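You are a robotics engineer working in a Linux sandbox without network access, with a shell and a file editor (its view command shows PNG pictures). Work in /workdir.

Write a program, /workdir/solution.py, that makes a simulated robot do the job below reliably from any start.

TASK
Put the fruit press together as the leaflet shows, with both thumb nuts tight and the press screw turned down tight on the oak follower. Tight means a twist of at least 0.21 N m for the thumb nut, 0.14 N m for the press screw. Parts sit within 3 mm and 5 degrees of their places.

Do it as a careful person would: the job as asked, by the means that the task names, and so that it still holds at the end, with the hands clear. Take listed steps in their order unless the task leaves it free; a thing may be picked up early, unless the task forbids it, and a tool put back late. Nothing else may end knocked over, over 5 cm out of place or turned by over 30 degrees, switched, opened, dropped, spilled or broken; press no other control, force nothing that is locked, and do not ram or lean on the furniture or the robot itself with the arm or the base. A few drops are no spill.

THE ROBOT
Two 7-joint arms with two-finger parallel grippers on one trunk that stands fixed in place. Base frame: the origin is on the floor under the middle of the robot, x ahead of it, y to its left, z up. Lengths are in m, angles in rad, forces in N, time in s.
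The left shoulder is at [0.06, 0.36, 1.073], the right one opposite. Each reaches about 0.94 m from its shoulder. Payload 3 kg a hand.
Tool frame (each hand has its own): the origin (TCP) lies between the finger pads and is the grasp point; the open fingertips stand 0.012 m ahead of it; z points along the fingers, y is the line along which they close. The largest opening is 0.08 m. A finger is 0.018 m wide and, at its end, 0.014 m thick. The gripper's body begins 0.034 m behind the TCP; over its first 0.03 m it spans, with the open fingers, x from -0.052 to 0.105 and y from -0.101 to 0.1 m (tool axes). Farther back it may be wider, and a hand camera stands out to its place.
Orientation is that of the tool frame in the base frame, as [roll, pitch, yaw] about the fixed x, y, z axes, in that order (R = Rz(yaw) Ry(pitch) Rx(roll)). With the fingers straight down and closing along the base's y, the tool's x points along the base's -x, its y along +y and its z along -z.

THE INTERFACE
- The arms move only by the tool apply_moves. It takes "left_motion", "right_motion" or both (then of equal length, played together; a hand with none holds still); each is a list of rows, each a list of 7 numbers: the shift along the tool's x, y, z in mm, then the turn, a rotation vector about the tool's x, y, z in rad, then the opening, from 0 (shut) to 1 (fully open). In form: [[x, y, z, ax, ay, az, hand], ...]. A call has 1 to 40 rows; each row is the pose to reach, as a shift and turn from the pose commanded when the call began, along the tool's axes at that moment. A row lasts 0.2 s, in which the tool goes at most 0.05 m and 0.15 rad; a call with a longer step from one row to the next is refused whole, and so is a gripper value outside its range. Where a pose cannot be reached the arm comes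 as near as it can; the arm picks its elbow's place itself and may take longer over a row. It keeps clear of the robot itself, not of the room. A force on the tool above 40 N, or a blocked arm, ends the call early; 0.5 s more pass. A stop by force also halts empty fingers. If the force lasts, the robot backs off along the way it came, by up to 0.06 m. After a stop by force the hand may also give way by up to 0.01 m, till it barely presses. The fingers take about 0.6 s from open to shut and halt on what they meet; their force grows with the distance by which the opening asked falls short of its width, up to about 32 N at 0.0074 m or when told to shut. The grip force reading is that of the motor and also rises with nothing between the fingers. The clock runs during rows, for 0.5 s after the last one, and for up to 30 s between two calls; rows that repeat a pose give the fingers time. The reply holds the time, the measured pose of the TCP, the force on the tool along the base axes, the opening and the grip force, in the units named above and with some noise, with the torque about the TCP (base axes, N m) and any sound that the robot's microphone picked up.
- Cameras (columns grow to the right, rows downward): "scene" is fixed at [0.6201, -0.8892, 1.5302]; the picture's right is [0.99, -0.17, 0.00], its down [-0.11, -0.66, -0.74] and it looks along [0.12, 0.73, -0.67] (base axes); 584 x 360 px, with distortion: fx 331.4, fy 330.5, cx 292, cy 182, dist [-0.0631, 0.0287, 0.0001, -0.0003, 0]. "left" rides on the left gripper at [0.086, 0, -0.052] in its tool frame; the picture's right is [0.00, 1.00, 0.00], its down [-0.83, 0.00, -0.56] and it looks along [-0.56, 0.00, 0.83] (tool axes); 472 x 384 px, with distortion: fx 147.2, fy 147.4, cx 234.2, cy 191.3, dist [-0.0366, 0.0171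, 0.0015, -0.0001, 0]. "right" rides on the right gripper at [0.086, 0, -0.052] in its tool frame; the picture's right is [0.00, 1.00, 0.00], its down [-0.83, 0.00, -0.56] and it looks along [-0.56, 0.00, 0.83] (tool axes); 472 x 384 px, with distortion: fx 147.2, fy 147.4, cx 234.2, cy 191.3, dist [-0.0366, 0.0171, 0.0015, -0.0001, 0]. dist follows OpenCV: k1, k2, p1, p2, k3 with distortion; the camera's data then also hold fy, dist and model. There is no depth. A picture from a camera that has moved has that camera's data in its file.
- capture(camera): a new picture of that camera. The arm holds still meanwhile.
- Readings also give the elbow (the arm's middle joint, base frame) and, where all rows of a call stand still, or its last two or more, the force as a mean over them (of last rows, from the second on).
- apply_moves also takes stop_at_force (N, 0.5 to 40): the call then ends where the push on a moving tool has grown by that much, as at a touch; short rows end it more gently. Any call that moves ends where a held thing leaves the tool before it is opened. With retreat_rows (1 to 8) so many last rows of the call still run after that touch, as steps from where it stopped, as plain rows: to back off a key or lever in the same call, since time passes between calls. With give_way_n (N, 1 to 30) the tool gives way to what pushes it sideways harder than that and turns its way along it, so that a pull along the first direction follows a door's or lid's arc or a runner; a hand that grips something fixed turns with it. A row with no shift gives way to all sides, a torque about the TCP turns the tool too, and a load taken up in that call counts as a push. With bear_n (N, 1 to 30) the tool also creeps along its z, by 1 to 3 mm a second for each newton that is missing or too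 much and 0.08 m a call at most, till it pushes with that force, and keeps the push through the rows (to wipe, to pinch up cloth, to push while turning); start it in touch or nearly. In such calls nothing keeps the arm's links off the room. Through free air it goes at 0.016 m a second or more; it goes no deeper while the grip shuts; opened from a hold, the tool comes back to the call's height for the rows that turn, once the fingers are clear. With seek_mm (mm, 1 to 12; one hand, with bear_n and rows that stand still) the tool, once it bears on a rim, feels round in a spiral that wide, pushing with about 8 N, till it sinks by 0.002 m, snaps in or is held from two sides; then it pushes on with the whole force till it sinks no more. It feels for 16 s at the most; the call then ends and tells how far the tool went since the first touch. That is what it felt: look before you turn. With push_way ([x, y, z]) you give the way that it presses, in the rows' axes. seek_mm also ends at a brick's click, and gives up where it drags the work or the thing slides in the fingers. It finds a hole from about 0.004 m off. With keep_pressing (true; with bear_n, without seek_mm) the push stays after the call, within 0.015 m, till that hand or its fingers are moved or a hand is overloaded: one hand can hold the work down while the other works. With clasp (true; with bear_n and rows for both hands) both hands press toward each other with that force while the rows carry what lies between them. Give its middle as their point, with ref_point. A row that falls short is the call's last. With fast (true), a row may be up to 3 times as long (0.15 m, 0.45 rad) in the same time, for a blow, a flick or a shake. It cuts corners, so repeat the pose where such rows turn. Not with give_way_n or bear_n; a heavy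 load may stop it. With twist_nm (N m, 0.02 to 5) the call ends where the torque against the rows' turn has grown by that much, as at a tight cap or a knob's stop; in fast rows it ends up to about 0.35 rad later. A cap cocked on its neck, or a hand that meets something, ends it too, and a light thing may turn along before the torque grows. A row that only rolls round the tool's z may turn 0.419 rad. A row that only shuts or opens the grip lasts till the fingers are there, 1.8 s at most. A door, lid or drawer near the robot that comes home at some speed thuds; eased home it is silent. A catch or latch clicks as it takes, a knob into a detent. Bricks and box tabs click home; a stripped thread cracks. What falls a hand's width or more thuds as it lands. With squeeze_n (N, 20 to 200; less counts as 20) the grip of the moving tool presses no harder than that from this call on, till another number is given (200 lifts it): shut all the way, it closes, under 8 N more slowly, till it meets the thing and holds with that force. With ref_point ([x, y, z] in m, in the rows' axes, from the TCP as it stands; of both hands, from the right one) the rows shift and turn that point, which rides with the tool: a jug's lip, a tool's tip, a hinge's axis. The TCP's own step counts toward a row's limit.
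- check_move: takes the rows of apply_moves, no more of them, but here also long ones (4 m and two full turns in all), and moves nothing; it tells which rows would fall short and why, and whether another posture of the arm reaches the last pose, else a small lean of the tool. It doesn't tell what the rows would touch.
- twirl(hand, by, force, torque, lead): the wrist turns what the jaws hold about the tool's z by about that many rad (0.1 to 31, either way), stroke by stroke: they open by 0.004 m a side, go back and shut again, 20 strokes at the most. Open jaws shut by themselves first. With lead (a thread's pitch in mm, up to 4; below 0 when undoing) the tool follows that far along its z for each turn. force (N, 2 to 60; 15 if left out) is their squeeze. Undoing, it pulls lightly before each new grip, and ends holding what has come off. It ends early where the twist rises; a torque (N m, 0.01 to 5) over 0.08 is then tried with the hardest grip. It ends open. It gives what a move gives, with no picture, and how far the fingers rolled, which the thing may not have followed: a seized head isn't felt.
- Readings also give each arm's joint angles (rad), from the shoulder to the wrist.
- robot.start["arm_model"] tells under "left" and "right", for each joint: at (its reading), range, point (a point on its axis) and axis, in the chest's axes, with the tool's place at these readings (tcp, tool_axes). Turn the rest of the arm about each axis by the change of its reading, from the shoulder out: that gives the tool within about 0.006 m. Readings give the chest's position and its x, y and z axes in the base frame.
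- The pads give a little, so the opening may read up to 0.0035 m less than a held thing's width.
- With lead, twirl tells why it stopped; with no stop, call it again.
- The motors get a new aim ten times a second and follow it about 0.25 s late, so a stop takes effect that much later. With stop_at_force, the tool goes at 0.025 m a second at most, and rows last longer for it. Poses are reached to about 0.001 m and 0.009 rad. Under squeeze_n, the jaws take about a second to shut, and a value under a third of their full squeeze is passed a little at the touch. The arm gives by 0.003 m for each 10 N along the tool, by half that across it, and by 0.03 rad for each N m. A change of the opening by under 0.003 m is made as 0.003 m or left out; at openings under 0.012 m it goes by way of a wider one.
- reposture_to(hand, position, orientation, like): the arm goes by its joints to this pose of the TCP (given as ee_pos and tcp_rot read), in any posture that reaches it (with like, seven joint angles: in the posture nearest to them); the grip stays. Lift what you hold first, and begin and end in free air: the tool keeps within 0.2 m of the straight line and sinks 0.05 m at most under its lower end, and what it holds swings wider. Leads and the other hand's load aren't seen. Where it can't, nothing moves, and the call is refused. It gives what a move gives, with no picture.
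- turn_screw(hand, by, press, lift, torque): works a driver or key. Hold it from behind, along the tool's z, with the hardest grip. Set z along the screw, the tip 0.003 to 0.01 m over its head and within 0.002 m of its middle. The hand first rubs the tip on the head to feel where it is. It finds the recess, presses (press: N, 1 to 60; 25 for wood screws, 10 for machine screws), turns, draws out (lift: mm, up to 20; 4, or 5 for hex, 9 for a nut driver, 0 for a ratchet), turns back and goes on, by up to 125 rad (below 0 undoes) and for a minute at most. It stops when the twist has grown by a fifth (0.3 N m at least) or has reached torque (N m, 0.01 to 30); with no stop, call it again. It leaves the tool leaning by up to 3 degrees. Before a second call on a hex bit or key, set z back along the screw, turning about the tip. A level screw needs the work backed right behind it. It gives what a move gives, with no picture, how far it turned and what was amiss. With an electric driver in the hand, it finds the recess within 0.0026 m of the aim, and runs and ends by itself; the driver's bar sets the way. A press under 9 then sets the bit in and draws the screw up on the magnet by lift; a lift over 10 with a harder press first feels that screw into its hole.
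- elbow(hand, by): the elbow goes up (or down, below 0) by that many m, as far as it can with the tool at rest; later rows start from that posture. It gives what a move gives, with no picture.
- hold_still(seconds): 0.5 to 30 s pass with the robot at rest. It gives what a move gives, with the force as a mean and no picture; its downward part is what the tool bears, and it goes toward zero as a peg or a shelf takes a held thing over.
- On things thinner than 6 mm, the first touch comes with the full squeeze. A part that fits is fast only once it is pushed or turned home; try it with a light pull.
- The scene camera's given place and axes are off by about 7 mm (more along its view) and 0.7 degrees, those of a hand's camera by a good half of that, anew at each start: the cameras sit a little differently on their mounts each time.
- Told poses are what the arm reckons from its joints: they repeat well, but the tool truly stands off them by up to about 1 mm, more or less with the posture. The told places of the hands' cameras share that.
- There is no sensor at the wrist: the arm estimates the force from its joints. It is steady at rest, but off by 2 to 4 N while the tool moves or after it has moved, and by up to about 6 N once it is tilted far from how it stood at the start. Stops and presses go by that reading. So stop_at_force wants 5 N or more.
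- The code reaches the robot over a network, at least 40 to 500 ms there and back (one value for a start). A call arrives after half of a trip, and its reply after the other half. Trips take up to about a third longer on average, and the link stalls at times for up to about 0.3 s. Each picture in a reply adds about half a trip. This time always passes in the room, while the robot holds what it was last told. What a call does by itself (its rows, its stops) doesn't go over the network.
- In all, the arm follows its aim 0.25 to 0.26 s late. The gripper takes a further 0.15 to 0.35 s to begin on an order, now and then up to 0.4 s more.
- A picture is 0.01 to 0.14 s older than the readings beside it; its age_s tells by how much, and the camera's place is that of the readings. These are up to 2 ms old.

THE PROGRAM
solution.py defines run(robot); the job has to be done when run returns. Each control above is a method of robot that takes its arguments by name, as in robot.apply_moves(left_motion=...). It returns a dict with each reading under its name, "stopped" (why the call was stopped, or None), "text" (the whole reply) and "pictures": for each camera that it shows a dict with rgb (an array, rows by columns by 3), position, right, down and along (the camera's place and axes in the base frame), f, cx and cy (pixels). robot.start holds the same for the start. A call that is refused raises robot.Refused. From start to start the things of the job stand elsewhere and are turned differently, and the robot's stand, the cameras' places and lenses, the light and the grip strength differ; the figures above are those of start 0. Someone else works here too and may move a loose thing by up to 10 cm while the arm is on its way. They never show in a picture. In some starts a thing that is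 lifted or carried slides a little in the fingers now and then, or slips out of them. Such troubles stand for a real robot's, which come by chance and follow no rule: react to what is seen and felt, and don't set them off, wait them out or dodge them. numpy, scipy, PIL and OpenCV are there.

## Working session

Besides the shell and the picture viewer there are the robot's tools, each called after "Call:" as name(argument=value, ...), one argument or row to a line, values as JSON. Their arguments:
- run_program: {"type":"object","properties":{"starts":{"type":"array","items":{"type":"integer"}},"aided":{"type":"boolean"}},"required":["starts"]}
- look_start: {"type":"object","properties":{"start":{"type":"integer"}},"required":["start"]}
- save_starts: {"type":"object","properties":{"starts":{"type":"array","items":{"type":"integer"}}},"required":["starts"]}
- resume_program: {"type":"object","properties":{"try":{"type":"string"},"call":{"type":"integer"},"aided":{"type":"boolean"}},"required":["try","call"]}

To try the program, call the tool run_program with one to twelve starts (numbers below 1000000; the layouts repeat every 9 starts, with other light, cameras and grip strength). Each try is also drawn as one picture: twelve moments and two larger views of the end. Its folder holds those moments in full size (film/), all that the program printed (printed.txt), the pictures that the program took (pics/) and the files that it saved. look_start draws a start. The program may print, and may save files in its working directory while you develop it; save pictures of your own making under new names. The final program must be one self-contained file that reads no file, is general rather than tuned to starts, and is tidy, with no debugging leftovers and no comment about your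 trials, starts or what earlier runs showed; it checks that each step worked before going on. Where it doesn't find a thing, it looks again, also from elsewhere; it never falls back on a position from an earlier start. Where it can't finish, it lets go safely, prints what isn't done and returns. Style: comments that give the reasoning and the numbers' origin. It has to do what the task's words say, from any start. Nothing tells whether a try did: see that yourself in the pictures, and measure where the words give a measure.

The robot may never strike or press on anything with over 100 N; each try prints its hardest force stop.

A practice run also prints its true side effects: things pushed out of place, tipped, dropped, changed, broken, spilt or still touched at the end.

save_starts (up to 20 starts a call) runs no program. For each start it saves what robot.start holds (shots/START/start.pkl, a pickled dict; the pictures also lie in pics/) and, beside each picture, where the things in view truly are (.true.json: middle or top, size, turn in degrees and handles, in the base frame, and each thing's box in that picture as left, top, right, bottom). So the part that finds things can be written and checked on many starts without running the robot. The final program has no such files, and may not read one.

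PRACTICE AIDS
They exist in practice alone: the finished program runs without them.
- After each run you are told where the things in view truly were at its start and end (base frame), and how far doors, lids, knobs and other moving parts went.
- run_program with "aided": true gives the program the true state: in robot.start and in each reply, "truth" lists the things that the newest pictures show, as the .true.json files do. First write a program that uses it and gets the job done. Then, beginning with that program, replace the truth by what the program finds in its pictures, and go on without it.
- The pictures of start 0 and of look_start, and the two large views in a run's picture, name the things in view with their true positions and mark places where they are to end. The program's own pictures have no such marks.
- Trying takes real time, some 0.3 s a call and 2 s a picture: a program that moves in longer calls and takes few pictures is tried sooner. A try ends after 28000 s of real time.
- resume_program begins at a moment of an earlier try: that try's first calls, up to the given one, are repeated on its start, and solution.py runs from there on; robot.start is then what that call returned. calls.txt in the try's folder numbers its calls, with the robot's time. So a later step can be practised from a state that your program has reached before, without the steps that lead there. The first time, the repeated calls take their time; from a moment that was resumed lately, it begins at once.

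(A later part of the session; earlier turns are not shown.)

```bash
cd /workdir; cat src/d_arm.py src/e_bench.py
```

```text
# ----------------------------------------------------------------------------------------------
# The arms. A stance is [x, y, z, yaw, lean toward x, lean toward y]: unlike a pose, it tells which
# way round the wrist is wound. At yaw 0 the camera is on the robot's side of the fingers.
# ----------------------------------------------------------------------------------------------

FULL_OPENING, FINGERTIP = 0.08, 0.012


class Mishap(Exception):
    """Something went wrong that another attempt may mend."""


class Trouble(Exception):
    """The job cannot be finished."""


def tool_pose(stance):
    return frame(stance[:3], turn=(stance[5], -stance[4], 0)) @ frame(yaw=stance[3]) @ FINGERS_DOWN


def stance_of(pose, near_yaw):
    fingers = pose[:3, 2]
    lean = unit(fingers[:2]) * np.arctan2(length(fingers[:2]), -fingers[2])
    yaw = bearing(-(frame(turn=(-lean[1], lean[0], 0)) @ pose)[:3, 0])
    return np.r_[pose[:3, 3], yaw + TURN * np.round((near_yaw - yaw) / TURN), lean]


def raised(stance, by):
    return stance + np.r_[0, 0, by, 0, 0, 0]


def between(start, end, step):
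    """The stances of the rows from one stance to another; a row may turn by 0.15 rad at most."""
    change = end - start
    count = int(np.ceil(max(length(change[:3]) / step, (abs(change[3]) + length(change[4:])) / 0.14, 1)))
    return [start + change * k / count for k in range(1, count + 1)]


class Arm:
    """One arm, its camera, and the part that it holds."""

    def __init__(self, robot, side):
        self.robot, self.side, self.reply = robot, side, robot.start
        self.sign = 1 if side == 'left' else -1
        self.shoulder = np.add(robot.start['chest position'], (0.06, 0.36 * self.sign, 0))
        self.eye = Eye()
        self.opening = min(self.width, FULL_OPENING)
        self.load = None  # the part in the fingers, with its pose in the tool frame
        self.load_width = 0.0
        self.adopt_reading()

    @property
    def pose(self):
        turn = Rotation.from_euler('xyz', self.reply[f'{self.side}_tcp_rot']).as_rotvec()
        return frame(self.reply[f'{self.side}_ee_pos'], turn=turn)

    @property
    def width(self):
        return self.reply[f'{self.side}_gripper_width']

    @property
    def drift(self):
        """How far the tool stands from where it was told to."""
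        return stance_of(self.pose, self.aim[3]) - self.aim

    def adopt_reading(self):
        """Rows count from the pose last commanded, which is kept in aim; after a halt that is the pose read."""
        wrist = self.reply[f'{self.side}_joint angles'][6]
        self.aim = stance_of(self.pose, self.azimuth(self.pose[:3, 3]) + self.sign * wrist)

    def azimuth(self, place):
        return bearing(place[:3] - self.shoulder)

    def distance(self, place):
        return length((place[:3] - self.shoulder)[:2])

    def easy_yaw(self, place):
        """The yaw at which the last joint is in the middle of its range of 2.86 rad either way."""
        return self.azimuth(place) - self.sign * TURN / 8

    def stance_for(self, pose):
        return stance_of(pose, self.easy_yaw(pose[:3, 3]))

    def knuckle(self, pose):
        """The pose of the sixth joint: 0.207 m behind the TCP, and 0.088 m aside toward the shoulder."""
        wrist, fingers = pose[:3, 3] - 0.207 * pose[:3, 2], pose[:3, 2]
        axis = unit(np.cross(fingers, self.shoulder - wrist))
        aside = np.cross(axis, fingers)
        return np.vstack([np.c_[fingers, aside, axis, wrist + 0.088 * aside], [0, 0, 0, 1]])

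    def slack(self, pose):
        """The reach to spare: stretched, the arm holds that joint 0.719 m out, of which 0.01 m are not used."""
        return 0.709 - length(self.knuckle(pose)[:3, 3] - self.shoulder)

    def within_reach(self, stance):
        """The stance, drawn toward the shoulder as far as need be."""
        for _ in range(4):
            short = max(0.0, -self.slack(tool_pose(stance)))
            stance = stance - np.r_[short * heading(self.azimuth(stance)), 0, 0, 0]
        return stance

    def play(self, stances, **options):
        """Plays rows through these stances; returns why they were stopped, or None."""
        while stances:
            # A call takes 40 rows, and a rotation vector tells less than half a turn.
            turned = [abs(s[3] - self.aim[3]) + length(s[4:] - self.aim[4:]) for s in stances[:40]]
            count = next((k for k, turn in enumerate(turned) if turn > 2.8), len(turned))
            moves = [inverse(tool_pose(self.aim)) @ tool_pose(stance) for stance in stances[:count]]
            rows = [np.r_[1000 * move[:3, 3], Rotation.from_matrix(move[:3, :3]).as_rotvec(),
                          self.opening / FULL_OPENING].tolist() for move in moves]
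            self.reply = self.robot.apply_moves(**{f'{self.side}_motion': rows}, **options)
            stopped, start = self.reply['stopped'], self.aim
            self.aim, stances = stances[count - 1], stances[count:]
            if stopped and "row's line" in stopped:
                way = unit((self.aim - start)[:3])
                self.aim = self.aim + np.r_[way * (way @ self.drift[:3]), 0, 0, 0]
            elif stopped:
                self.adopt_reading()
            if self.load and self.width < self.load_width - 0.005:
                name, self.load = self.load.name, None
                raise Mishap(f'the {name} slipped out of the fingers')
            if stopped:
                return stopped
        return None

    def go(self, *path, step=0.04):
        """Moves through free air; the repeated last row lets the arm settle for a picture."""
        stances = [self.aim]
        for stance in path:
            stances += between(stances[-1], stance, step)
        stopped = self.play(stances[1:] + stances[-1:])
        if stopped:
            raise Mishap(f'the {self.side} hand was stopped on its way: {stopped}')
        if length(self.drift[:3]) > 0.002 or length(self.drift[3:]) > 0.02:
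            self.adopt_reading()

    def feel(self, goal, *careful, force=7):
        """Goes down till it touches or arrives; tells whether it touched. A stop comes 0.25 s late, so within
        4 mm of the heights given as careful the rows are 1.5 mm long, which adds 6 N at most."""
        stances, start = [], self.aim
        drop, gone = start[2] - goal[2], 0.0
        while gone < drop:
            near = any(-0.004 < start[2] - gone - height < 0.008 for height in careful)
            gone = min(drop, gone + (0.0015 if near else 0.005))
            stances.append(start + (goal - start) * gone / drop)
        return self.play(stances, stop_at_force=force) is not None

    def rub(self, shift):
        """Moves sideways while bearing down with 8 N."""
        down = (-tool_pose(self.aim)[2, :3]).tolist()
        self.play([self.aim] * 4 + between(self.aim, self.aim + np.r_[shift, 0, 0, 0], 0.003), bear_n=8, push_way=down)
        self.adopt_reading()

    def set_fingers(self, opening):
        self.opening = opening
        self.play([self.aim])

    def twirl(self, kind, by):
        """Screws in what is between the fingers, which end open; tells whether it became tight."""
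        self.reply = self.robot.twirl(hand=self.side, by=by, force=60, torque=kind.torque, lead=kind.lead)
        self.opening = min(self.width, FULL_OPENING)
        self.adopt_reading()
        return 'torque asked for' in (self.reply['stopped'] or '')

    def look(self):
        picture = self.robot.capture(camera=self.side)['pictures'][self.side]
        return View(picture, self.eye, Thing('fingers', finger_shape(self.width), self.pose))


# ----------------------------------------------------------------------------------------------
# The bench and what stands on it
# ----------------------------------------------------------------------------------------------

# Where parts wait in their holders: name of the part and its pose on the holder.
BERTHS = {'rack': [('stave', frame((*slot, RACK_FLOOR))) for slot in RACK_SLOTS],
          'stand': [('sleeve', frame((x, 0, STAND_TOP))) for x in STAND_PEGS] + [('press screw', frame((STAND_SCREW, 0, 0)))]}
SHAPES = {'base': BASE, 'rack': RACK, 'stand': STAND, **{name: kind.shape for name, kind in KINDS.items()}}
# How far a search has to turn each of them to meet all its looks.
TURNS = {'base': TURN / 2, 'rack': TURN / 4, 'stand': TURN / 2, 'crossbar': TURN / 4, 'stave': TURN / 4, 'press screw': TURN / 12}


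class Bench:
    """All that is known of the work place."""

    def __init__(self):
        self.height = 0.74  # a usual bench; only the first search relies on it
        self.things = []
        self.front = None  # a pose on the front edge, with x pointing across the bench
        self.ends = None  # how far along that edge the bench has been seen

    def named(self, name):
        return [thing for thing in self.things if thing.name == name]

    @property
    def base(self):
        return self.named('base')[0]

    def loose(self, name):
        return [thing for thing in self.named(name) if thing not in self.base.riders]

    def holder_of(self, part):
        return next((thing for thing in self.things if part in thing.riders), None)

    def apart_from(self, thing):
        return [other for other in self.things if other is not thing and other not in thing.riders]

    def add(self, thing, holder=None):
        self.things.append(thing)
        if holder:
            holder.riders.append(thing)
        return thing

    def remove(self, thing):
        for rider in list(thing.riders):
            self.remove(rider)
        if self.holder_of(thing):
            self.holder_of(thing).riders.remove(thing)
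        self.things.remove(thing)

    def set_height(self, height):
        for thing in self.things:
            thing.pose = shifted(thing.pose, (height - self.height) * UP)
        self.height = height

    def points(self):
        return np.vstack([thing.skin for thing in self.things] + [[[0, 0, self.height]]])

    def find(self, name, views, middle, half):
        """Looks for one more thing of this name standing on the bench; a holder is taken to be full."""
        thing = Thing(name, SHAPES[name], frame(self.height * UP))
        thing.riders = [Thing(part, SHAPES[part], thing.pose @ berth) for part, berth in BERTHS.get(name, [])]
        pose, mark = search(views, thing.laden(), self.things, middle, half, TURNS.get(name, 0))
        if mark < FOUND:
            return None
        thing = self.add(Thing(name, thing.shape, pose))
        self.take_stock(thing, views)
        return thing

    def take_stock(self, holder, views):
        """Sees which berths of a holder are taken."""
        for rider in list(holder.riders):
            self.remove(rider)
        for part, berth in BERTHS.get(holder.name, []):
            self.add(Thing(part, SHAPES[part], holder.pose @ berth), holder)
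        for rider in list(holder.riders):
            if match(views, rider, self.things, 0.002, TURN / 12 * (rider.name == 'press screw'), 0.001)[1] < 0.6 * FOUND:
                self.remove(rider)

    def follow(self, thing, views):
        """Looks for a thing and its riders within the 0.1 m by which someone may move it."""
        whole, others, turn = thing.laden(), self.apart_from(thing), TURNS.get(thing.name, 0)
        pose, mark = max(settle(views, whole, others, 0.008, min(turn, 0.1)),
                         search(views, whole, others, whole.skin.mean(0), (0.13, 0.13), turn), key=lambda hit: hit[1])
        if mark > FOUND:
            thing.move_to(pose)
        return mark > FOUND

    def hunt(self, name, views, middle, half, hints):
        """Looks for a part that may have fallen in any way. The hints are poses worth trying."""
        part, relief = Thing(name, SHAPES[name], np.eye(4)), Relief(self.height, self.things)
        clues = [Clues(view, part.shape, self.things, self.top_in(view)) for view in views]
        hinted = sorted((part.at(pose) for pose in hints), key=lambda twin: -score(views, twin, self.things))

        def worth(twin):
            return score(views, twin, self.things) - 10 * max(0, relief.clearance(twin.skin) - 0.001)

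        best = max((sharpen(views, twin, self.things) for twin in hinted[:2] + guess(clues, part, relief, middle, half)[:8]), key=worth)
        best = max(best, sharpen(views, best.overturned(), self.things), key=worth)
        return best, worth(best)

    def top_in(self, view):
        """Which pixels of a picture look at the bench's grey top."""
        pixels = np.dstack(np.meshgrid(np.arange(view.size[0]), np.arange(view.size[1])))
        rays = np.insert((pixels - view.centre) / view.focal, 2, 1, 2) @ view.pose[:3, :3].T
        spots = view.pose[:3, 3] + rays * (self.height - view.pose[2, 3]) / np.minimum(rays[..., 2:], -1e-3)
        return (abs(self.depth(spots) - 0.2) < 0.17) & (self.ends[0] < spots[..., 1]) & (spots[..., 1] < self.ends[1])

    def find_front(self, views):
        """The bench's front edge: its wooden trim is 0.025 m wide, and behind that the grey begins."""
        xs, ys = np.arange(0.4, 0.9, 0.004), self.base.place[1] + span(0.65, 0.025)
        grid = np.dstack([*np.meshgrid(xs, ys), np.full((len(ys), len(xs)), self.height)])
        grey = np.zeros(grid.shape[:2], bool)
        for view in views:
            pixels, inside = view.pixels(carry(inverse(view.pose), grid))
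            grey |= inside & (lookup(view.colours[GREY], pixels) > 0.5)
        runs = grey[:, :-2] & grey[:, 1:-1] & grey[:, 2:]
        slope, start = siegelslopes(xs[runs.argmax(1)][runs.any(1)], ys[runs.any(1)])
        self.front = frame((start - 0.025, 0, self.height), -np.arctan(slope))
        self.ends = ys[runs.any(1) & (abs(xs[runs.argmax(1)] - start - slope * ys) < 0.02)][[0, -1]]

    def depth(self, points):
        """How far points lie behind the front edge."""
        return carry(inverse(self.front), points)[..., 0]

    def free_places(self, part, near):
        """Upright poses for a part with room round it, the nearest first. They keep to the bench's
        first 0.33 m, where the parts lie; farther back stand the leaflet and whatever else."""
        others = cKDTree(np.vstack([thing.skin[:, :2] for thing in self.apart_from(part)]))
        poses = variants(self.front, self.front, np.arange(0.06, 0.3, 0.03), np.arange(*self.ends + (0.08, -0.08), 0.03),
                         [0], [0], [0], (0, TURN / 4) if part.name in ('stave', 'crossbar') else [0])
        for pose in sorted(poses, key=lambda pose: length(pose[:3, 3] - near)):
            skin = carry(pose, part.shape.skin[::3])
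            if 0.02 < self.depth(skin).min() and self.depth(skin).max() < 0.33 and others.query(skin[:, :2])[0].min() > 0.03:
                yield pose


# ----------------------------------------------------------------------------------------------
# Choosing grips
# ----------------------------------------------------------------------------------------------

class Site:
    """Rates the poses of one hand at a spot to which it comes straight down."""

    def __init__(self, arm, bench, place, rise, part=None, opening=None):
        self.arm, self.bench, self.rise = arm, bench, rise
        self.body_points = self.swept(bench.points(), place, 0.3)
        self.fingers = finger_shape(opening) if opening else None
        if opening:
            self.finger_points = self.swept(np.vstack([thing.skin for thing in bench.apart_from(part)]), place, 0.15)

    def swept(self, points, place, radius):
        """What the hand passes on its way down is in its way as if it reached down to the bench."""
        points = points[length((points - place)[:, :2]) < radius]
        points = np.vstack([points - drop * UP for drop in np.arange(0, 0.13, 0.02)])
        points = points[points[:, 2] > self.bench.height + 0.005]
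        return points[np.unique(np.round(points / (0.003, 0.003, 0.005)), axis=0, return_index=True)[1]]

    def rate(self, pose):
        """Up to 1 for room round the hand, up to 0.5 for reach to spare, less for a wound wrist; -inf if unfit."""
        stance = self.arm.stance_for(pose)
        twist = abs(stance[3] - self.arm.easy_yaw(stance))
        slack = min(self.arm.slack(pose), self.arm.slack(shifted(pose, self.rise * UP)))
        if slack < 0 or twist > 2.5:
            return -np.inf
        room = min(0.02, carry(pose, BODY.skin)[:, 2].min() - self.bench.height)
        room = BODY.gap(carry(inverse(pose), self.body_points), room)
        room = KNUCKLES[self.arm.side].gap(carry(inverse(self.arm.knuckle(pose)), self.body_points), room)
        if self.fingers:
            room = min(room, 2 * self.fingers.gap(carry(inverse(pose), self.finger_points), 0.01))
        return 1.3 - 0.006 / room + min(slack, 0.025) / 0.05 - 0.03 * twist ** 2 if room > 0.003 else -np.inf


def fingertip_poses(arm, spot, leans, yaws):
    """Poses that set the shut fingertips on a spot, with the fingers pointing away from the shoulder."""
    return [frame(spot + 0.009 * np.sin(lean) * UP, arm.azimuth(spot)) @ frame(turn=(0, -lean, 0))
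            @ frame(FINGERTIP * UP, yaw) @ FINGERS_DOWN for lean in leans for yaw in yaws]


def best_of(options, rate):
    marks = [rate(option) for option in options]
    return options[int(np.argmax(marks))], max(marks)


@dataclass
class Plan:
    mark: float = -np.inf
    arm: Arm = None
    part: Thing = None
    grip: np.ndarray = None
    seat: np.ndarray = None

    def __bool__(self):
        return bool(np.isfinite(self.mark))


def plan_grip(arm, bench, part, seat, last, entry):
    """The best grip with which this arm can take a part and lower it from entry to last over a seat.

    The part is symmetric, so only the hand's lean and offset have to be the same at both ends;
    the plan's seat is turned as it suits the hand there.
    """
    kind = KINDS[part.name]
    source = Site(arm, bench, part.place, 0.05, part, kind.opening)
    target = Site(arm, bench, seat[:3, 3], entry - last + 0.018)
    best = Plan()
    for lean in sorted({sign * lean for lean in kind.leans for sign in (1, -1)}, key=abs):
        # No grip rates over 3, so the search ends when the lean alone costs more than is to be won.
        if best.mark > 3 - 1.5 * abs(lean):
            break
        for offset in kind.offsets:
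            grips = [grip_on(kind, yaw, lean, offset) for yaw in kind.yaws]
            first, first_mark = best_of(grips, lambda grip: source.rate(part.pose @ grip))
            if np.isfinite(first_mark):
                second, second_mark = best_of(grips, lambda grip: target.rate(shifted(seat, last * UP) @ grip))
                mark = first_mark + second_mark - 1.5 * abs(lean)
                if mark > best.mark:
                    best = Plan(mark, arm, part, first, seat @ second @ inverse(first))
    return best
```

```bash
cd /workdir; head -c 29000 src/f_job.py
```

```text
# ----------------------------------------------------------------------------------------------
# The job
# ----------------------------------------------------------------------------------------------

# Where a part is tried, one after the other, if it comes down on a rim: the pictures are good to about 1 mm.
TRIES = np.vstack([np.zeros((2, 3))] + [circle(0.0009 * ring, count=6 * ring) for ring in (1, 2, 3)])
SEATED = 0.002  # a touch is good to 1 mm, and the task allows 3 mm


class Job:
    def __init__(self, robot):
        self.arms = [Arm(robot, 'left'), Arm(robot, 'right')]
        self.bench = Bench()
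        self.busy = None  # the arm that is over the bench; the other one is parked
        self.trail = []  # the places at which the part in hand has been
        self.steps = [('find the parts and draw the base within reach of both hands', self.prepare)]
        for name in 'drain disc', 'stave', 'hoop', 'follower', 'sleeve', 'crossbar', 'thumb nut', 'press screw':
            count = len(KINDS[name].seats)
            self.steps += [(f'put in {name} {k + 1} of {count}', partial(self.install, name)) for k in range(count)]
            if KINDS[name].lead:
                self.steps += [(f'tighten {name} {k + 1} of {count}', partial(self.tighten, name, k)) for k in range(count)]

    def work(self):
        while self.steps:
            task, step = self.steps[0]
            for _ in range(8):
                try:
                    step()
                    break
                except Mishap as mishap:
                    print(f'{task}: {mishap}')
            else:
                raise Trouble('eight attempts have failed')
            self.steps.pop(0)

    # Getting about

    def nearest_first(self, place):
        return sorted(self.arms, key=lambda arm: arm.distance(place))

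    def travel(self, arm, goal):
        if self.busy not in (arm, None):
            self.park(self.busy)
        self.busy = arm
        self.cross(arm, goal)

    def park(self, arm):
        self.cross(arm, np.r_[0.5, 0.5 * arm.sign, self.bench.height + 0.31, 0, 0, 0])

    def cross(self, arm, goal):
        """Straight up, over all that stands near the way with 0.025 m to spare, and straight down."""
        solid = np.vstack([BODY.skin, FINGERTIP * UP] + ([arm.load.skin] if arm.load else []))
        points, start, level = self.bench.points(), arm.aim, 0.0
        for stance in [start, *between(start, goal, 0.04)]:
            top = points[length((points - stance[:3])[:, :2]) < 0.18, 2].max(initial=self.bench.height)
            level = max(level, top + 0.025 + stance[2] - carry(tool_pose(stance), solid)[:, 2].min())
        climb, drop = max(0, level - start[2]), max(0, level - goal[2])
        corners = [start, raised(start, min(climb, 0.012)), raised(start, climb), raised(goal, drop), goal]
        path = [stance for a, b in zip(corners, corners[1:]) if length(b - a) for stance in between(a, b, 0.036)]
        arm.go(*(arm.within_reach(stance) for stance in path[:-1]), goal, step=0.048)

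    def look_round(self, place):
        """Looks at a place from three sides in turn, and gives the pictures so far after each."""
        arm, views = self.nearest_first(place)[0], []
        for turn in 0.7, -0.7, -2.1:
            yaw = arm.easy_yaw(place) + arm.sign * turn
            if not arm.load:
                arm.opening = FULL_OPENING
            self.travel(arm, arm.within_reach(np.r_[(place - 0.02 * heading(yaw))[:2], self.bench.height + 0.25, yaw, 0, 0]))
            views.append(arm.look())
            yield views

    # Making ready

    def prepare(self):
        self.bench = bench = Bench()
        overviews = []
        for arm in self.arms:
            arm.opening = FULL_OPENING
            arm.go(raised(arm.aim, max(0, bench.height + 0.25 - arm.aim[2])), np.r_[0.62, 0.36 * arm.sign, bench.height + 0.31, 0, 0, 0])
            overviews.append(arm.look())
        if not any(bench.find('base', [view], np.array([0.76, 0, 0]), (0.22, 0.35)) for view in overviews):
            next(self.look_round(np.array([0.76, 0, 0])))
            raise Mishap('the base is not to be seen')
        bench.find_front(overviews)
        self.park(self.arms[1])
        sights = {}
        for arm in self.arms:
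            sights[arm] = self.sight_base(arm)
            self.travel(arm, np.r_[0.76, bench.base.place[1] + 0.38 * arm.sign, bench.height + 0.26, 0, 0, 0])
            overviews.append(arm.look())
        arm = self.nearest_first(bench.base.place)[0]
        self.touch_well(arm)
        for views in sights.values():
            self.calibrate(views, 0)
        middle = carry(bench.front, (0.19, bench.base.place[1], 0))
        for name in 'rack', 'rack', 'stand', 'hoop', 'drain disc', 'follower', 'crossbar', 'thumb nut', 'thumb nut':
            bench.find(name, overviews, middle, (0.24, 0.6))
        self.draw_base(arm)

    def sight_base(self, arm):
        """Four pictures of the base, with the hand turned and leant, show how its camera sits."""
        base, views = self.bench.base, []
        ahead = arm.azimuth(base.place)
        for turn, lean, back in (1.2, 0.3, 0.03), (0, 0, 0.07), (-1.4, 0, 0.06), (0, -0.25, 0.1):
            place = base.place - back * heading(ahead) + 0.255 * UP
            self.travel(arm, arm.within_reach(np.r_[place, ahead + arm.sign * turn, lean * heading(ahead)[:2]]))
            views.append(arm.look())
        base.pose = match(views, base, [], 0.02, 0.1)[0]
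        self.calibrate(views, 0.01)
        if min(score([view], base, []) for view in views) < 1.4 * FOUND:
            arm.eye.correction = np.eye(4)
            raise Mishap('the pictures of the base do not agree')
        return views

    def calibrate(self, views, height_spread):
        """The spreads of the camera are those that the task gives for a hand camera."""
        base = self.bench.base
        base.pose = fit(views, base, [], (0.01, 0.01, height_spread, 0, 0, 0.05),
                        eye_spread=(0.005, 0.005, 0.007, 0.008, 0.008, 0.008), reaches=(8, 6, 4, 3, 2, 1.5, 1.5))
        self.bench.height = base.place[2]

    def touch_well(self, arm):
        """Pictures give the height to 2 mm, a touch of the well's floor to a fraction of that."""
        base = self.bench.base
        arm.opening = 0.0
        floor = np.r_[base.place + (-0.03, 0, WELL_FLOOR + FINGERTIP), np.arctan(base.pose[1, 0] / base.pose[0, 0]), 0, 0]
        self.travel(arm, raised(floor, 0.035))
        if not arm.feel(raised(floor, -0.008), floor[2], floor[2] - 0.005) or abs(arm.pose[2, 3] - floor[2]) > 0.006:
            raise Mishap('the floor of the base is not where the pictures show it')
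        self.bench.set_height(self.bench.height + arm.pose[2, 3] - floor[2])
        arm.go(np.r_[floor[:2], arm.pose[2, 3] + 0.005, floor[3:]])

    def draw_base(self, arm):
        """With the fingers in the well, slides the base till each hand can stand upright over its axis.

        That is so within 0.77 m of the shoulder. The feet, 0.084 m long either way, stay on the bench.
        """
        bench, base = self.bench, self.bench.base
        others = cKDTree(np.vstack([thing.skin for thing in bench.apart_from(base)] + [np.zeros(3)]))

        def worth(shift):
            room = min(others.query(base.skin[::3] + share * shift, distance_upper_bound=0.02)[0].min() for share in (0.3, 0.6, 1))
            if shift.any() and (bench.depth(base.place + shift) < 0.095 or room < 0.008):
                return -np.inf
            return -max(0.72, *(each.distance(base.place + shift) for each in self.arms)) - 0.1 * length(shift)

        shift, _ = best_of([np.array([-x, x * slant, 0]) for x in np.arange(0, 0.2, 0.01) for slant in (0, -0.15, 0.15)], worth)
        if shift.any():
            # The fingers meet the wall 0.046 m from the axis, and under the 30 N of the pull they lag by 0.01 m.
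            start = np.r_[(base.place + 0.036 * unit(shift))[:2], arm.aim[2:]]
            end = start + np.r_[shift + 0.02 * unit(shift), 0, 0, 0]
            arm.go(start)
            arm.play(between(start, end, 0.0018))
            arm.go(arm.aim - np.r_[0.03 * unit(shift), 0, 0, 0], step=0.01)
            base.pose = shifted(base.pose, np.r_[(arm.aim - start)[:2], 0] + 0.01 * unit(shift))
        arm.go(raised(arm.aim, 0.1))
        arm.set_fingers(FULL_OPENING)
        if not bench.follow(base, [arm.look()]):
            raise Mishap('the base is not to be seen after the pull')

    # Finding and taking a part

    def seek(self, name):
        """Looks for a missing part: first where it has been, then along the bench."""
        bench = self.bench
        sweep = [carry(bench.front, (0.18, bench.base.place[1] + y, 0)) for y in (0.45, 0.2, -0.2, -0.45)]
        for place in self.trail + sweep:
            for views in self.look_round(place):
                for holder in bench.named('rack') + bench.named('stand'):
                    if name in dict(BERTHS[holder.name]) and length((holder.place - place)[:2]) < 0.2 and bench.follow(holder, views):
                        bench.take_stock(holder, views)
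                near = [part for part in bench.loose(name) if length((part.place - place)[:2]) < 0.2]
                if len(bench.named(name)) >= len(KINDS[name].seats) or bench.find(name, views, place, (0.18, 0.18)):
                    return
        if not bench.loose(name):
            raise Trouble(f'no {name} is to be seen')

    def plan_seat(self, part, seat):
        kind = KINDS[part.name]
        plans = (plan_grip(arm, self.bench, part, seat, kind.last, kind.entry) for arm in self.nearest_first(part.place))
        return next(filter(None, plans), Plan())

    def choose(self, part):
        """The plan that brings a part to a free seat: to the one that suits it best as against the
        part that lies farthest from it, which is likely the other arm's."""
        bench, base = self.bench, self.bench.base
        taken = [rider.place for rider in base.riders if rider.name == part.name]
        seats = [seat for seat in base.pose @ KINDS[part.name].seats if all(length((place - seat[:3, 3])[:2]) > 0.01 for place in taken)]
        rival = max(bench.loose(part.name), key=lambda other: length(other.place - part.place))
        plans = [plan for plan in (self.plan_seat(part, seat) for seat in seats) if plan]
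        if self.nearest_first(rival.place) == self.nearest_first(part.place):
            # The tightest seat is best filled while its neighbours are empty.
            return min(plans, key=lambda plan: plan.mark, default=Plan())
        return max(plans, key=lambda plan: plan.mark - max(-3, self.plan_seat(rival, plan.seat).mark), default=Plan())

    def bring_nearer(self, part):
        """Puts a part that no one grip brings to its seat down where one does, or drags it into reach."""
        bench = self.bench
        for arm in self.nearest_first(part.place):
            if plan_grip(arm, bench, part, part.pose, 0, 0):
                for pose in islice(bench.free_places(part, 0.8 * part.place + 0.2 * arm.shoulder), 40):
                    plan = plan_grip(arm, bench, part, pose, 0, 0)
                    if plan and self.choose(part.at(pose)):
                        self.take(arm, part, plan.grip)
                        return self.set_down(arm, plan.seat)
        return self.drag(part)

    def drag(self, part):
        """Draws a part 0.04 m nearer with the shut fingers on its near edge: rubber grips better than the bench."""
        bench, arm = self.bench, self.nearest_first(part.place)[0]
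        ahead = arm.azimuth(part.place)
        skin = part.skin
        edge = skin[skin @ heading(ahead) < (skin @ heading(ahead)).min() + 0.022]
        spot = np.r_[edge[:, :2].mean(0), edge[:, 2].max()]
        site = Site(arm, bench, spot, 0.05, part, 1e-6)
        others = cKDTree(np.vstack([thing.skin for thing in bench.apart_from(part)]))
        shifts = [shift for shift in -0.04 * heading(ahead + np.array([0, 0.5, -0.5, 0.9, -0.9])) if others.query(skin + shift)[0].min() > 0.008]
        poses = fingertip_poses(arm, spot, np.arange(0, 0.8, 0.05), (0, TURN / 2))
        for shift in shifts:
            pose, mark = best_of(poses, lambda pose: site.rate(pose) + site.rate(shifted(pose, shift)))
            if np.isfinite(mark):
                stance, arm.opening = arm.stance_for(pose), 0.0
                self.travel(arm, raised(stance, 0.04))
                self.check_place(arm, part)
                arm.feel(raised(stance, -0.003), stance[2])
                arm.rub(shift)
                arm.go(raised(arm.aim, 0.05))
                part.pose = shifted(part.pose, shift)
                if not bench.follow(part, [arm.look()]):
                    bench.remove(part)
                return
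        raise Trouble(f'the {part.name} is out of reach')

    def check_place(self, arm, part):
        bench, views, holder = self.bench, [arm.look()], self.bench.holder_of(part)
        if holder:
            pose, mark = settle(views, holder.laden(), bench.apart_from(holder), 0.008, 0.1)
            if mark > FOUND:
                holder.move_to(pose)
        if holder and part.name != 'press screw':
            pose, mark = part.pose, score(views, part, bench.things)
        else:
            pose, mark = settle(views, part, bench.things, 0.008, min(TURNS.get(part.name, 0), 0.55))
        if mark < FOUND:
            self.bench.remove(part)
            raise Mishap(f'the {part.name} is no longer where it was')
        part.pose = pose

    def take(self, arm, part, grip):
        """Looks at a part from just above, grips it and checks the grip."""
        bench, kind = self.bench, KINDS[part.name]
        arm.opening = kind.opening
        stance = arm.stance_for(part.pose @ grip)
        clear = part.skin[:, 2].max() + FINGERTIP + 0.005 - stance[2]
        self.travel(arm, raised(stance, clear + 0.02))
        self.check_place(arm, part)
        stance = stance_of(part.pose @ grip, arm.aim[3]) - arm.drift
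        arm.go(raised(stance, clear))
        if arm.feel(stance, force=10) and arm.pose[2, 3] > stance[2] + 0.003:
            arm.go(raised(stance, clear))
            raise Mishap(f'the fingers met something on their way to the {part.name}')
        arm.set_fingers(0.0)
        if abs(arm.width - kind.width) > 0.004:
            arm.set_fingers(kind.opening)
            raise Mishap(f'the fingers did not close on the {part.name}')
        bench.remove(part)
        arm.load, arm.load_width = part.at(inverse(grip)), arm.width
        arm.look()

    # Putting a part in

    def measure(self, arm, first):
        """One picture shows how the part sits in the fingers and where the base stands. As both come
        from the same picture, what is left of the camera's and the arm's errors drops out."""
        views, bench = [arm.look()], self.bench
        held = arm.load.at(arm.pose @ arm.load.pose)
        # Between two flat pads a part can only slide along them and turn about their middle.
        pads = arm.pose @ frame(0.006 * UP)
        if first:
            held.pose = fit(views, held, bench.things, (0.0007, 0.0003, 0.0003, 0.003, 0.005, 0.003), pads)
        arm.load.pose = inverse(arm.pose) @ held.pose
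        self.check_base(views, held.place, held)

    def check_base(self, views, place, *held):
        """Brings the base's pose up to date, most exactly at one place. Parts hide much of it, so less proof will do."""
        bench, base = self.bench, self.bench.base
        whole, others = base.laden(), [*bench.apart_from(base), *held]
        pose = fit(views, whole, others, (0.0015, 0.0015, 0, 0, 0, 0.002), frame(place), reaches=(4, 3, 2, 1.5))
        if score(views, whole.at(pose), others) > 0.6 * FOUND:
            base.move_to(pose)
        elif not bench.follow(base, views):
            raise Mishap('the base is not to be seen')

    def lower(self, arm, seat):
        """Brings the part in hand over its seat and lets it down till the other parts guide it."""
        kind, base = KINDS[arm.load.name], self.bench.base

        def stance(height, aside=0):
            return arm.stance_for(shifted(base.pose @ seat, height * UP + aside) @ inverse(arm.load.pose))

        def height():
            return (arm.pose @ arm.load.pose - base.pose @ seat)[2, 3]

        self.trail.append((base.pose @ seat)[:3, 3])
        self.travel(arm, stance(kind.entry + 0.018))
        tries = list(TRIES)
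        while tries:
            if not tries[0].any():
                self.measure(arm, height() > kind.entry + 0.012)
            drift = arm.drift
            start = min(height(), kind.entry + 0.006)
            # A stave halts once more over its socket, for a picture from close by.
            goal = kind.mouth + 0.006 if start > kind.mouth + 0.03 else kind.last - 0.003
            arm.go(stance(start, tries[0]) - drift)
            touched = arm.feel(stance(goal, tries[0]) - drift, *(stance(level)[2] for level in (kind.entry, kind.mouth, kind.last)))
            if height() < kind.guided:
                return height()
            if touched or goal < kind.mouth:
                arm.go(raised(arm.aim, max(kind.mouth - height(), 0) + 0.006))
                tries.pop(0)
        raise Mishap(f'the {arm.load.name} does not go in')

    def let_go(self, arm):
        kind, arm.load = KINDS[arm.load.name], None
        arm.set_fingers(kind.opening)

    def set_down(self, arm, pose):
        part, stance = arm.load.at(pose), arm.stance_for(pose @ inverse(arm.load.pose))
        self.trail.insert(0, part.place)
        self.travel(arm, raised(stance, 0.02))
        arm.feel(raised(stance, -0.005), stance[2])
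        self.let_go(arm)
        self.bench.add(part)

    def empty_hands(self):
        """Sets what a hand still holds down on a free place of the bench."""
        for arm in self.arms:
            if arm.load:
                for pose in islice(self.bench.free_places(arm.load, arm.aim[:3]), 60):
                    site = Site(arm, self.bench, pose[:3, 3], 0.02)
                    poses = [pose @ frame(yaw=yaw - KINDS[arm.load.name].yaws[0]) for yaw in KINDS[arm.load.name].yaws]
                    pose, mark = best_of(poses, lambda pose: site.rate(pose @ inverse(arm.load.pose)))
                    if mark > 0:
                        self.set_down(arm, pose)
                        break
                else:
                    raise Trouble(f'there is no room to put the {arm.load.name} down')

    def touch(self, spot, rise):
        """Presses the shut fingers down toward a spot with 20 N; returns how far above it they are held up."""
        for arm in self.nearest_first(spot):
            site = Site(arm, self.bench, spot, rise)
            pose, mark = best_of(fingertip_poses(arm, spot, (0, 0.1, 0.2, 0.3), ANY_YAW), lambda pose: site.rate(pose) - 30 * pose[2, 2])
            if np.isfinite(mark):
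                stance, arm.opening = arm.stance_for(pose), 0.0
                self.travel(arm, raised(stance, rise))
                arm.feel(raised(stance, -0.012), *stance[2] + np.arange(-0.012, rise, 0.01), force=20)
                return arm.pose[2, 3] - stance[2]
        raise Trouble('the press is out of reach')

    def press_home(self, part):
        """Presses a part toward its pose, round and round its pressing spots; tells whether it is there."""
        kind, heights = KINDS[part.name], []
        for spot in list(carry(part.pose, kind.tops)) * len(kind.tops):
            heights.append(self.touch(spot, min(kind.guided, 0.015) + 0.006))
            if len(heights) >= len(kind.tops) and np.abs(heights[-len(kind.tops):]).max() < SEATED:
                return True
        return False

    def install(self, name):
        """Puts one more part of a kind on the base."""
        bench, kind = self.bench, KINDS[name]
        self.empty_hands()
        if len(bench.named(name)) < len(kind.seats):
            self.seek(name)
        part = max(bench.loose(name), key=lambda part: part.place[1])
        self.trail = [part.place]
        plan = self.choose(part)
        if not plan:
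            self.bring_nearer(part)
            raise Mishap(f'the {name} had to be brought nearer first')
        arm, seat = plan.arm, inverse(bench.base.pose) @ plan.seat
        self.take(arm, part, plan.grip)
        height = self.lower(arm, seat)
        self.let_go(arm)
        part.pose = bench.base.pose @ seat
        if kind.lead:
            part.pose = shifted(part.pose, height * UP)
        elif len(kind.tops) and abs(height) > SEATED and not self.press_home(part):
            raise Mishap(f'the {name} is not on its seat')
        bench.add(part, bench.base)
        self.trail = []

    def tighten(self, name, index):
        """Screws a part down till the twist stops the fingers twice running, and feels that it is on its seat."""
        bench, kind = self.bench, KINDS[name]
        part = [rider for rider in bench.base.riders if rider.name == name][index]
        arm = self.nearest_first(part.place)[0]
        site = Site(arm, bench, part.place, 0.03)
        grip, mark = best_of([grip_on(kind, yaw, 0, 0) for yaw in kind.yaws], lambda grip: site.rate(part.pose @ grip))
        if not np.isfinite(mark):
            raise Trouble(f'no hand can stand upright over the {name}')
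        arm.opening = kind.opening
        self.travel(arm, raised(arm.stance_for(part.pose @ grip), 0.03))
        self.check_base([arm.look()], part.place)
        # The fingertips keep 1 mm more from the bar than from the bench, as the tool may outrun the thread.
        stance = raised(stance_of(part.pose @ grip, arm.aim[3]) - arm.drift, 0.001)
        arm.go(raised(stance, 0.024))
        arm.feel(stance, force=10)
        # A call makes up to three turns, and either thread has six at most.
        tight = any(arm.twirl(kind, 20) and arm.twirl(kind, 1) for _ in range(4))
        part.pose = shifted(part.pose, (bench.height + kind.seats[0][2, 3] - part.place[2]) * UP)
        height = self.touch(carry(part.pose, kind.tops[0]), kind.last + 0.008)
        part.pose = shifted(part.pose, max(height, 0) * UP)
        if not tight or abs(height) > SEATED:
            raise Mishap(f'the {name} is not tight on its seat')

    def clear_away(self):
        for arm in self.arms:
            if not arm.load:
                self.park(arm)


def run(robot):
    job = Job(robot)
    try:
        job.work()
    except (Trouble, robot.Refused) as trouble:
        print(f'Stopped: {trouble}. Not done: ' + '; '.join(task for task, _ in job.steps[:1]))
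    job.clear_away()
```

```bash
cd /workdir; for f in dev/vt.py dev/t10.py dev/tail.py dev/x2.py dev/build.sh dev/v.py dev/ed.py; do echo "#### $f"; cat $f; done; ls runs | tail -30
```

```text
#### dev/vt.py
import sys,pickle,glob,os,time
src=''.join(open(f).read() for f in sorted(glob.glob('/workdir/src/[a-z]_*.py')))
exec(compile(src,'all','exec'))
np.set_printoptions(suppress=True,linewidth=200,precision=4)
CAMMOUNT=np.eye(4); CAMMOUNT[:3,:3]=Rotation.from_matrix(np.c_[[0,1,0],[-0.83,0,-0.56],[-0.56,0,0.83]]).as_matrix(); CAMMOUNT[:3,3]=[0.086,0,-0.052]
_H={}
def H(o):
    if o not in _H: _H[o]=finger_shape(o)
    return _H[o]
def caleye(c):
    e=Eye(); e.correction=frame(c[:3],turn=-np.array(c[3:])); return e
def loadv(f,eye,o=0.08):
    d=pickle.load(open(f,'rb')); T=np.eye(4); T[:3,3],T[:3,:3]=d['tcp']
    return View(d['pic'],eye,Thing('hand',H(o),T))
def overlay(items,out='/workdir/tmp/a.png',cell=(600,450),cols=3,maxsc=6):
    ims=[]
    for it in items:
        v,things,others=it[:3]; label=it[3] if len(it)>3 else ''
        pts=[]
        for t in things:
            e,s=v.visible(t,others); M=inverse(v.pose)@t.pose
            pts.append((v.pixels(carry(M,e[:,:3]))[0],v.pixels(carry(M,s[:,:3]))[0]))
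        allp=np.vstack([p[0] for p in pts]+[np.zeros((0,2))])
        if len(allp)==0: allp=np.array([[0,0],[472,300]])
        lo,hi=allp.min(0)-8,allp.max(0)+8; sc=min(maxsc,*(np.array(cell)/(hi-lo))); c=(lo+hi)/2
        A=np.array([[sc,0,cell[0]/2-sc*c[0]],[0,sc,cell[1]/2-sc*c[1]]])
        im=cv2.warpAffine(v.image[:,:,::-1].astype(np.uint8),A,cell,flags=cv2.INTER_CUBIC)
        for e,s in pts:
            for u in e@A[:,:2].T+A[:,2]: cv2.circle(im,tuple((u*8).astype(int)),8,(0,255,0),-1,cv2.LINE_AA,3)
            for u in s@A[:,:2].T+A[:,2]: cv2.circle(im,tuple((u*8).astype(int)),10,(255,255,0),-1,cv2.LINE_AA,3)
        cv2.putText(im,label,(5,15),0,0.5,(0,255,255),1); ims.append(im)
    while len(ims)%cols: ims.append(ims[0]*0)
    cv2.imwrite(out,np.vstack([np.hstack(ims[i:i+cols]) for i in range(0,len(ims),cols)]))
def yawof(T): return bearing(T[:3,0])
def loadp(run,n):
    """a picture saved by the dev wrapper: view, bench, held thing"""
    f=glob.glob(f'/workdir/runs/{run}*/v{n:04d}.pk')[0]; d=pickle.load(open(f,'rb')); pic=dict(d['pic']); pic['rgb']=cv2.imdecode(pic['rgb'],1)
    eye=Eye(); eye.correction,eye.grey=d['eye']; v=View(pic,eye,Thing('fingers',finger_shape(d['width']),d['tool'])); v.side=d['side']
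    b=Bench(); b.height,b.front=d['height'],d['front']; b.ends=pickle.load(open(sorted(glob.glob(os.path.dirname(f)+'/s*.pk'))[-1],'rb'))['ends']; b.things=[Thing(k,SHAPES[k],p) for k,p,h in d['things']]
    for t,(k,p,h) in zip(b.things,d['things']):
        if h is not None: b.things[h].riders.append(t)
    held=d['load'] and Thing(d['load'][0],SHAPES[d['load'][0]],d['tool']@d['load'][1])
    return v,b,held
import re
def d6(A,B):
    M=inverse(A)@B; return f'{(M[:3,3]*1e3).round(1)} {(Rotation.from_matrix(M[:3,:3]).as_rotvec()*1e3).round()}'
def events(run,pat):
    return [(int(l[1:].split()[0]),l.split('] ',1)[1].strip()) for l in open(glob.glob(f'/workdir/runs/{run}/log.txt')[0]) if re.search(pat,l)]
#### dev/t10.py
exec(open('/workdir/dev/vt.py').read())
from multiprocessing import Pool
cv2.setNumThreads(1)
def cases(s):
    run=f'022_start{s}'; ev=events(run,'DROPPED|VIEWED')
    for (n,l),(m,_) in zip(ev[::2],ev[1::2]):
        name=re.match(r'DROPPED ([a-z ]+) ',l).group(1); at=np.array(l.split('[')[1][:-1].split(),float)
        yield run,n,name,at,[k for k,_ in events(run,'look') if n<k<=m]
def hints(b,name):
    return [h.pose@p for h in b.things for k,p in BERTHS.get(h.name,[]) if k==name]+list(b.base.pose@KINDS[name].seats)
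def one(s):
    out=[]; extra=[]
    for run,n,name,at,ns in cases(s):
        if not re.search(sys.argv[1],name): continue
        L=[loadp(run,k) for k in ns]; views=[l[0] for l in L]; b=L[0][1]
        for v in views: v.eye=views[0].eye
        b.things+=extra; t=time.time()
        H_=[p for p in hints(b,name) if all(length(p[:3,3]-o.place)>0.01 for o in b.named(name)) and length((p[:3,3]-at)[:2])<0.25]
        best,w=b.hunt(name,views,at,0.2,H_)
        if w>0.25: extra.append(best)
        out.append((s,n,name,best.pose,w,ns)); print(s,n,name,f'{w:.2f} tilt {np.degrees(best.tilt):.0f}',best.middle.round(3),f'{time.time()-t:.0f}s',flush=True)
    return out
if __name__=='__main__':
    R=sum(Pool(2).map(one,[int(x) for x in sys.argv[2:]] or range(9,18),1),[]); pickle.dump(R,open('tmp/hunt.pk','wb'))
    items=[]
    for s,n,name,pose,w,ns in R:
        t=Thing(name,SHAPES[name],pose); L=[loadp(f'022_start{s}',k) for k in ns]
        v,b,_=max(L,key=lambda l:len(l[0].visible(t,l[1].things)[0])); items.append((v,[t],b.things,f'{s} {n} {w:.2f} t{np.degrees(t.tilt):.0f}'))
    overlay(items,cell=(250,220),cols=7,maxsc=4)
#### dev/tail.py


# ======== development wrapper (not part of the final program) ========
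import pickle as _pk, time as _tm, traceback as _tb
np.set_printoptions(suppress=True, linewidth=250, precision=4)
_S = dict(calls=0, n=0, t=0.0, log=None, job=None)
def _log(*a):
    print(f"[{_S['calls']} {_S['t']:.0f}]", *a, file=_S['log'], flush=True)
def _mm(x): return (np.asarray(x) * 1000).round(1)
def _d6(A, B):
    M = inverse(A) @ B
    return f'{_mm(M[:3,3])} {_mm(Rotation.from_matrix(M[:3,:3]).as_rotvec()).round()}'
class _Robot:
    def __init__(s, r): s.r = r; s.start = r.start; s.Refused = r.Refused
    def __getattr__(s, name):
        def call(**k):
            r = getattr(s.r, name)(**k); _S['calls'] += 1
            if 'time' in r: _S['t'] = r['time']
            if name != 'capture':
                h = k.get('hand') or ('left' if 'left_motion' in k else 'right')
                extra = {x: r[x] for x in r if not x.startswith(('left', 'right', 'chest', 'text', 'pic', 'stop', 'time', 'truth'))}
                _log('  ', name[:5], h[0], len(k.get(h + '_motion', [])), 'F' if 'stop_at_force' in k else '', r[h + '_ee_pos'], r[h + '_wrist_force'], r[h + '_gripper_width'], r[h + '_finger_force'], (r['stopped'] or '')[:60], extra or '')
            return r
        return call
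def _wrap(owner, name, after):
    f = getattr(owner, name) if isinstance(owner, type) else owner[name]
    def g(*a, **k): return after(f, *a, **k)
    if isinstance(owner, type): setattr(owner, name, g)
    else: owner[name] = g
def _things(b): return [(t.name, t.pose, b.things.index(b.holder_of(t)) if b.holder_of(t) else None) for t in b.things]
def _view(f, s, picture, eye, hand):
    f(s, picture, eye, hand); job = _S['job']; arm = [a for a in job.arms if a.eye is eye][0]
    pic = dict(picture); pic['rgb'] = cv2.imencode('.png', pic['rgb'])[1]
    _pk.dump(dict(pic=pic, tool=hand.pose, width=arm.width, eye=(eye.correction, eye.grey), side=arm.side, things=_things(job.bench), height=job.bench.height, front=job.bench.front,
                  load=arm.load and (arm.load.name, arm.load.pose)), open(f"v{_S['calls']:04d}.pk", 'wb'))
    _log('look', arm.side[0], 'drift', _mm(arm.drift))
_wrap(View, '__init__', _view)
def _settle(f, views, thing, *a):
    r = f(views, thing, *a)
    if not _S.get('quiet'): _log('settle', thing.name, _d6(thing.pose, r[0]), f'{r[1]:.2f}')
    return r
_wrap(globals(), 'settle', _settle)
def _search(f, views, thing, *a):
    _S['quiet'] = 1; r = f(views, thing, *a); _S['quiet'] = 0
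    _log('search', thing.name, r[0][:3, 3], f'{bearing(r[0][:3,0]):.2f} up {r[0][2,:3].round(1)} score {r[1]:.2f}'); return r
_wrap(globals(), 'search', _search)
def _measure(f, s, arm, *a):
    p = arm.load.pose.copy(); b = s.bench.base.pose; r = f(s, arm, *a); _log('inhand', arm.load.name, _d6(p, arm.load.pose), 'base', _d6(b, s.bench.base.pose), _S.get('score')); return r
def _score(f, *a):
    r = f(*a); _S['score'] = round(float(r), 2); return r
_wrap(globals(), 'score', _score)
_wrap(Job, 'measure', _measure)
def _touch(f, s, spot, *a):
    r = f(s, spot, *a); _log('touch', spot, _mm(r)); return r
_wrap(Job, 'touch', _touch)
def _take(f, s, arm, part, grip, *a):
    _log('take', part.name, arm.side, arm.stance_for(part.pose @ grip).round(3)); return f(s, arm, part, grip, *a)
_wrap(Job, 'take', _take)
def _lower(f, s, arm, seat, *a):
    _S['seat'] = seat; _log('lower', arm.load.name, seat[:3, 3], arm.stance_for(s.bench.base.pose @ seat @ inverse(arm.load.pose)).round(3))
    try: return f(s, arm, seat, *a)
    finally: _S['seat'] = None
_wrap(Job, 'lower', _lower)
def _feel(f, s, *a, **k):
    r = f(s, *a, **k)
    if s.load and _S.get('seat') is not None: _log('felt', s.load.name, r, _d6(_S['job'].bench.base.pose @ _S['seat'], s.pose @ s.load.pose))
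    return r
_wrap(Arm, 'feel', _feel)
def _adopt(f, s):
    if hasattr(s, 'aim'): _log('adopt', _mm(s.drift))
    f(s)
_wrap(Arm, 'adopt_reading', _adopt)
def _init(f, s, robot):
    f(s, robot); _S['job'] = s
    def step(task, g):
        _log('=====', task)
        _pk.dump(dict(things=_things(s.bench), height=s.bench.height, front=s.bench.front, ends=s.bench.ends, left=len(s.steps), task=task, trail=s.trail, busy=s.busy and s.busy.side,
                      arms=[dict(aim=a.aim, opening=a.opening, eye=(a.eye.correction, a.eye.grey), load=a.load and (a.load.name, a.load.pose), lw=a.load_width) for a in s.arms]), open(f"s{_S['calls']:04d}.pk", 'wb'))
        if _STOP and _STOP in task: raise Trouble('dev stop')
        try: g()
        except Exception as e:
            _log('!!!!!', type(e).__name__, e); raise
    s.steps = [(t, partial(step, t, g)) for t, g in s.steps]
    if _RESUME:
        d = _pk.load(open(_RESUME, 'rb')); b = s.bench; b.height, b.front, b.ends = d['height'], d['front'], d['ends']; _S['calls'] = int(_RESUME[-7:-3])
        b.things = [Thing(n, SHAPES[n], p) for n, p, h in d['things']]
        for t, (n, p, h) in zip(b.things, d['things']):
            if h is not None: b.things[h].riders.append(t)
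        s.steps = s.steps[[t for t, _ in s.steps].index(d['task']):]; s.trail = d['trail']
        for a, e in zip(s.arms, d['arms']):
            a.aim, a.opening, (a.eye.correction, a.eye.grey), a.load_width = e['aim'], e['opening'], e['eye'], e['lw']
            a.load = e['load'] and Thing(e['load'][0], SHAPES[e['load'][0]], e['load'][1])
            if d['busy'] == a.side: s.busy = a
_wrap(Job, '__init__', _init)
_run = run
def run(robot):
    _S['log'] = open('log.txt', 'w'); t0 = _tm.time()
    try: _run(_Robot(robot))
    except Exception: print(_tb.format_exc()[-900:])
    print('calls', _S['calls'], 'sim', _S['t'], 'real', round(_tm.time() - t0))
#### dev/x2.py
class _Dropped(Exception): pass
def _dropper(job, name):
    bench=job.bench; rng=_S['rng']
    job.empty_hands()
    if not bench.loose(name): return
    part=bench.loose(name)[rng.integers(len(bench.loose(name)))]
    plan=job.choose(part)
    if not plan: return
    arm=plan.arm; kind=KINDS[name]
    job.take(arm,part,plan.grip)
    goal=arm.stance_for(shifted(plan.seat,(kind.entry+0.018)*UP)@inverse(arm.load.pose))
    real=arm.robot; share=min(1,rng.uniform(0.12,1.05)); st=dict(k=None)
    def play(stances,**o):
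        if st['k'] is None: st['k']=min(int(share*len(stances)),len(stances)-1); st['at']=stances[min(st['k']+2,len(stances)-1)]
        return Arm.play(arm,stances,**o)
    class R:
        def apply_moves(s,**k):
            for row in k[arm.side+'_motion']:
                if st['k']<=0: row[6]=min(1,(kind.width+0.02)/0.08)
                st['k']-=1
            return real.apply_moves(**k)
    arm.robot=R(); arm.play=play
    try: job.travel(arm,goal)
    except Mishap as e: _log('mishap',e)
    arm.robot=real; del arm.play; arm.load=None; arm.set_fingers(0.08)
    _log('DROPPED',name,round(share,2),st['at'][:3])
    for views in job.look_round(st['at'][:3]): pass
    _log('VIEWED')
def _once(g):
    try: g()
    except (Mishap,Trouble) as e: _log('skip',e)
def _init2(f,s,robot):
    f(s,robot); seed=int(robot.start['pictures']['scene']['rgb'].astype(int).sum()); rng=_S['rng']=np.random.default_rng(seed)
    s.seek=lambda name: None
    I=lambda n:(n,partial(_once,partial(s.install,n))); D=lambda n:(n,partial(_once,partial(_dropper,s,n)))
    if seed%3==0: seq=[I('drain disc')]+[I('stave')]*11+[I('hoop'),I('follower'),D('sleeve'),D('sleeve'),D('thumb nut'),D('thumb nut'),D('press screw'),D('crossbar')]
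    else:
        st=[I('stave')]*6+[D('stave')]*5; st=[st[k] for k in rng.permutation(11)]
        seq=[I('drain disc') if seed%3==1 else D('drain disc')]+st+[D('sleeve'),D('thumb nut'),D('thumb nut'),D('press screw'),D('sleeve'),D('follower'),D('hoop'),D('crossbar')]
    s.steps=s.steps[:1]+seq
_wrap(Job,'__init__',_init2)
TRIES=TRIES[:6]
#### dev/build.sh
#!/bin/bash
# build.sh final | build.sh dev [resume state file] [stop text]
cd /workdir; cat src/[a-z]_*.py > solution.py
if [ "$1" = dev ]; then cat dev/tail.py >> solution.py; echo "_RESUME, _STOP = '$2', '$3'" >> solution.py; [ -n "$4" ] && cat "$4" >> solution.py; fi
python3 -c "import solution" && wc -l solution.py
#### dev/v.py
# v.py [-o] [-s scale] [-c cols] run n n n ... : pictures of a dev run; -o overlays what was known
exec(open('/workdir/dev/vt.py').read())
import argparse
p=argparse.ArgumentParser(); p.add_argument('-o',action='store_true'); p.add_argument('-s',type=float,default=1.6); p.add_argument('-c',type=int,default=2); p.add_argument('-z',default=''); p.add_argument('a',nargs='+'); a=p.parse_args()
ims=[]; run=None
for x in a.a:
    if '_' in x: run=x; continue
    v,b,held=loadp(run,int(x)); im=v.image[:,:,::-1].astype(np.uint8); x0=y0=0
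    if a.z: x0,y0,x1,y1=map(int,a.z.split(',')); im=im[y0:y1,x0:x1]
    im=cv2.resize(im,None,fx=a.s,fy=a.s,interpolation=cv2.INTER_CUBIC)
    if a.o:
        al=b.things+([held] if held else [])
        for t in al:
            e,s=v.visible(t,al); M=inverse(v.pose)@t.pose
            for u in (v.pixels(carry(M,e[:,:3]))[0]-(x0,y0)+0.5)*a.s-0.5: cv2.circle(im,tuple((u*8).astype(int)),7,(0,255,0) if t is not held else (255,255,0),-1,cv2.LINE_AA,3)
    cv2.putText(im,f'{run} {x}',(5,15),0,0.5,(0,255,255),1); ims.append(im)
cols=min(a.c,len(ims))
while len(ims)%cols: ims.append(ims[0]*0)
h=min(i.shape[0] for i in ims); ims=[i[:h] for i in ims]
cv2.imwrite('/workdir/tmp/a.png',np.vstack([np.hstack(ims[i:i+cols]) for i in range(0,len(ims),cols)]))
#### dev/ed.py
def sub(f,*pairs):
    p='/workdir/src/'+f if '/' not in f else f; s=open(p).read()
    for a,b in zip(pairs[::2],pairs[1::2]):
        assert s.count(a)==1,(s.count(a),a)
        s=s.replace(a,b)
    open(p,'w').write(s)
012_start0
013_start0
014_start0
015_start0
016_start0
017_start0
018_start0
019_start0
019_start3
019_start5
020_start0
020_start1
020_start2
020_start3
020_start4
020_start5
020_start6
020_start7
020_start8
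021_start2
021_start3
022_start10
022_start11
022_start12
022_start13
022_start14
022_start15
022_start16
022_start17
022_start9
```

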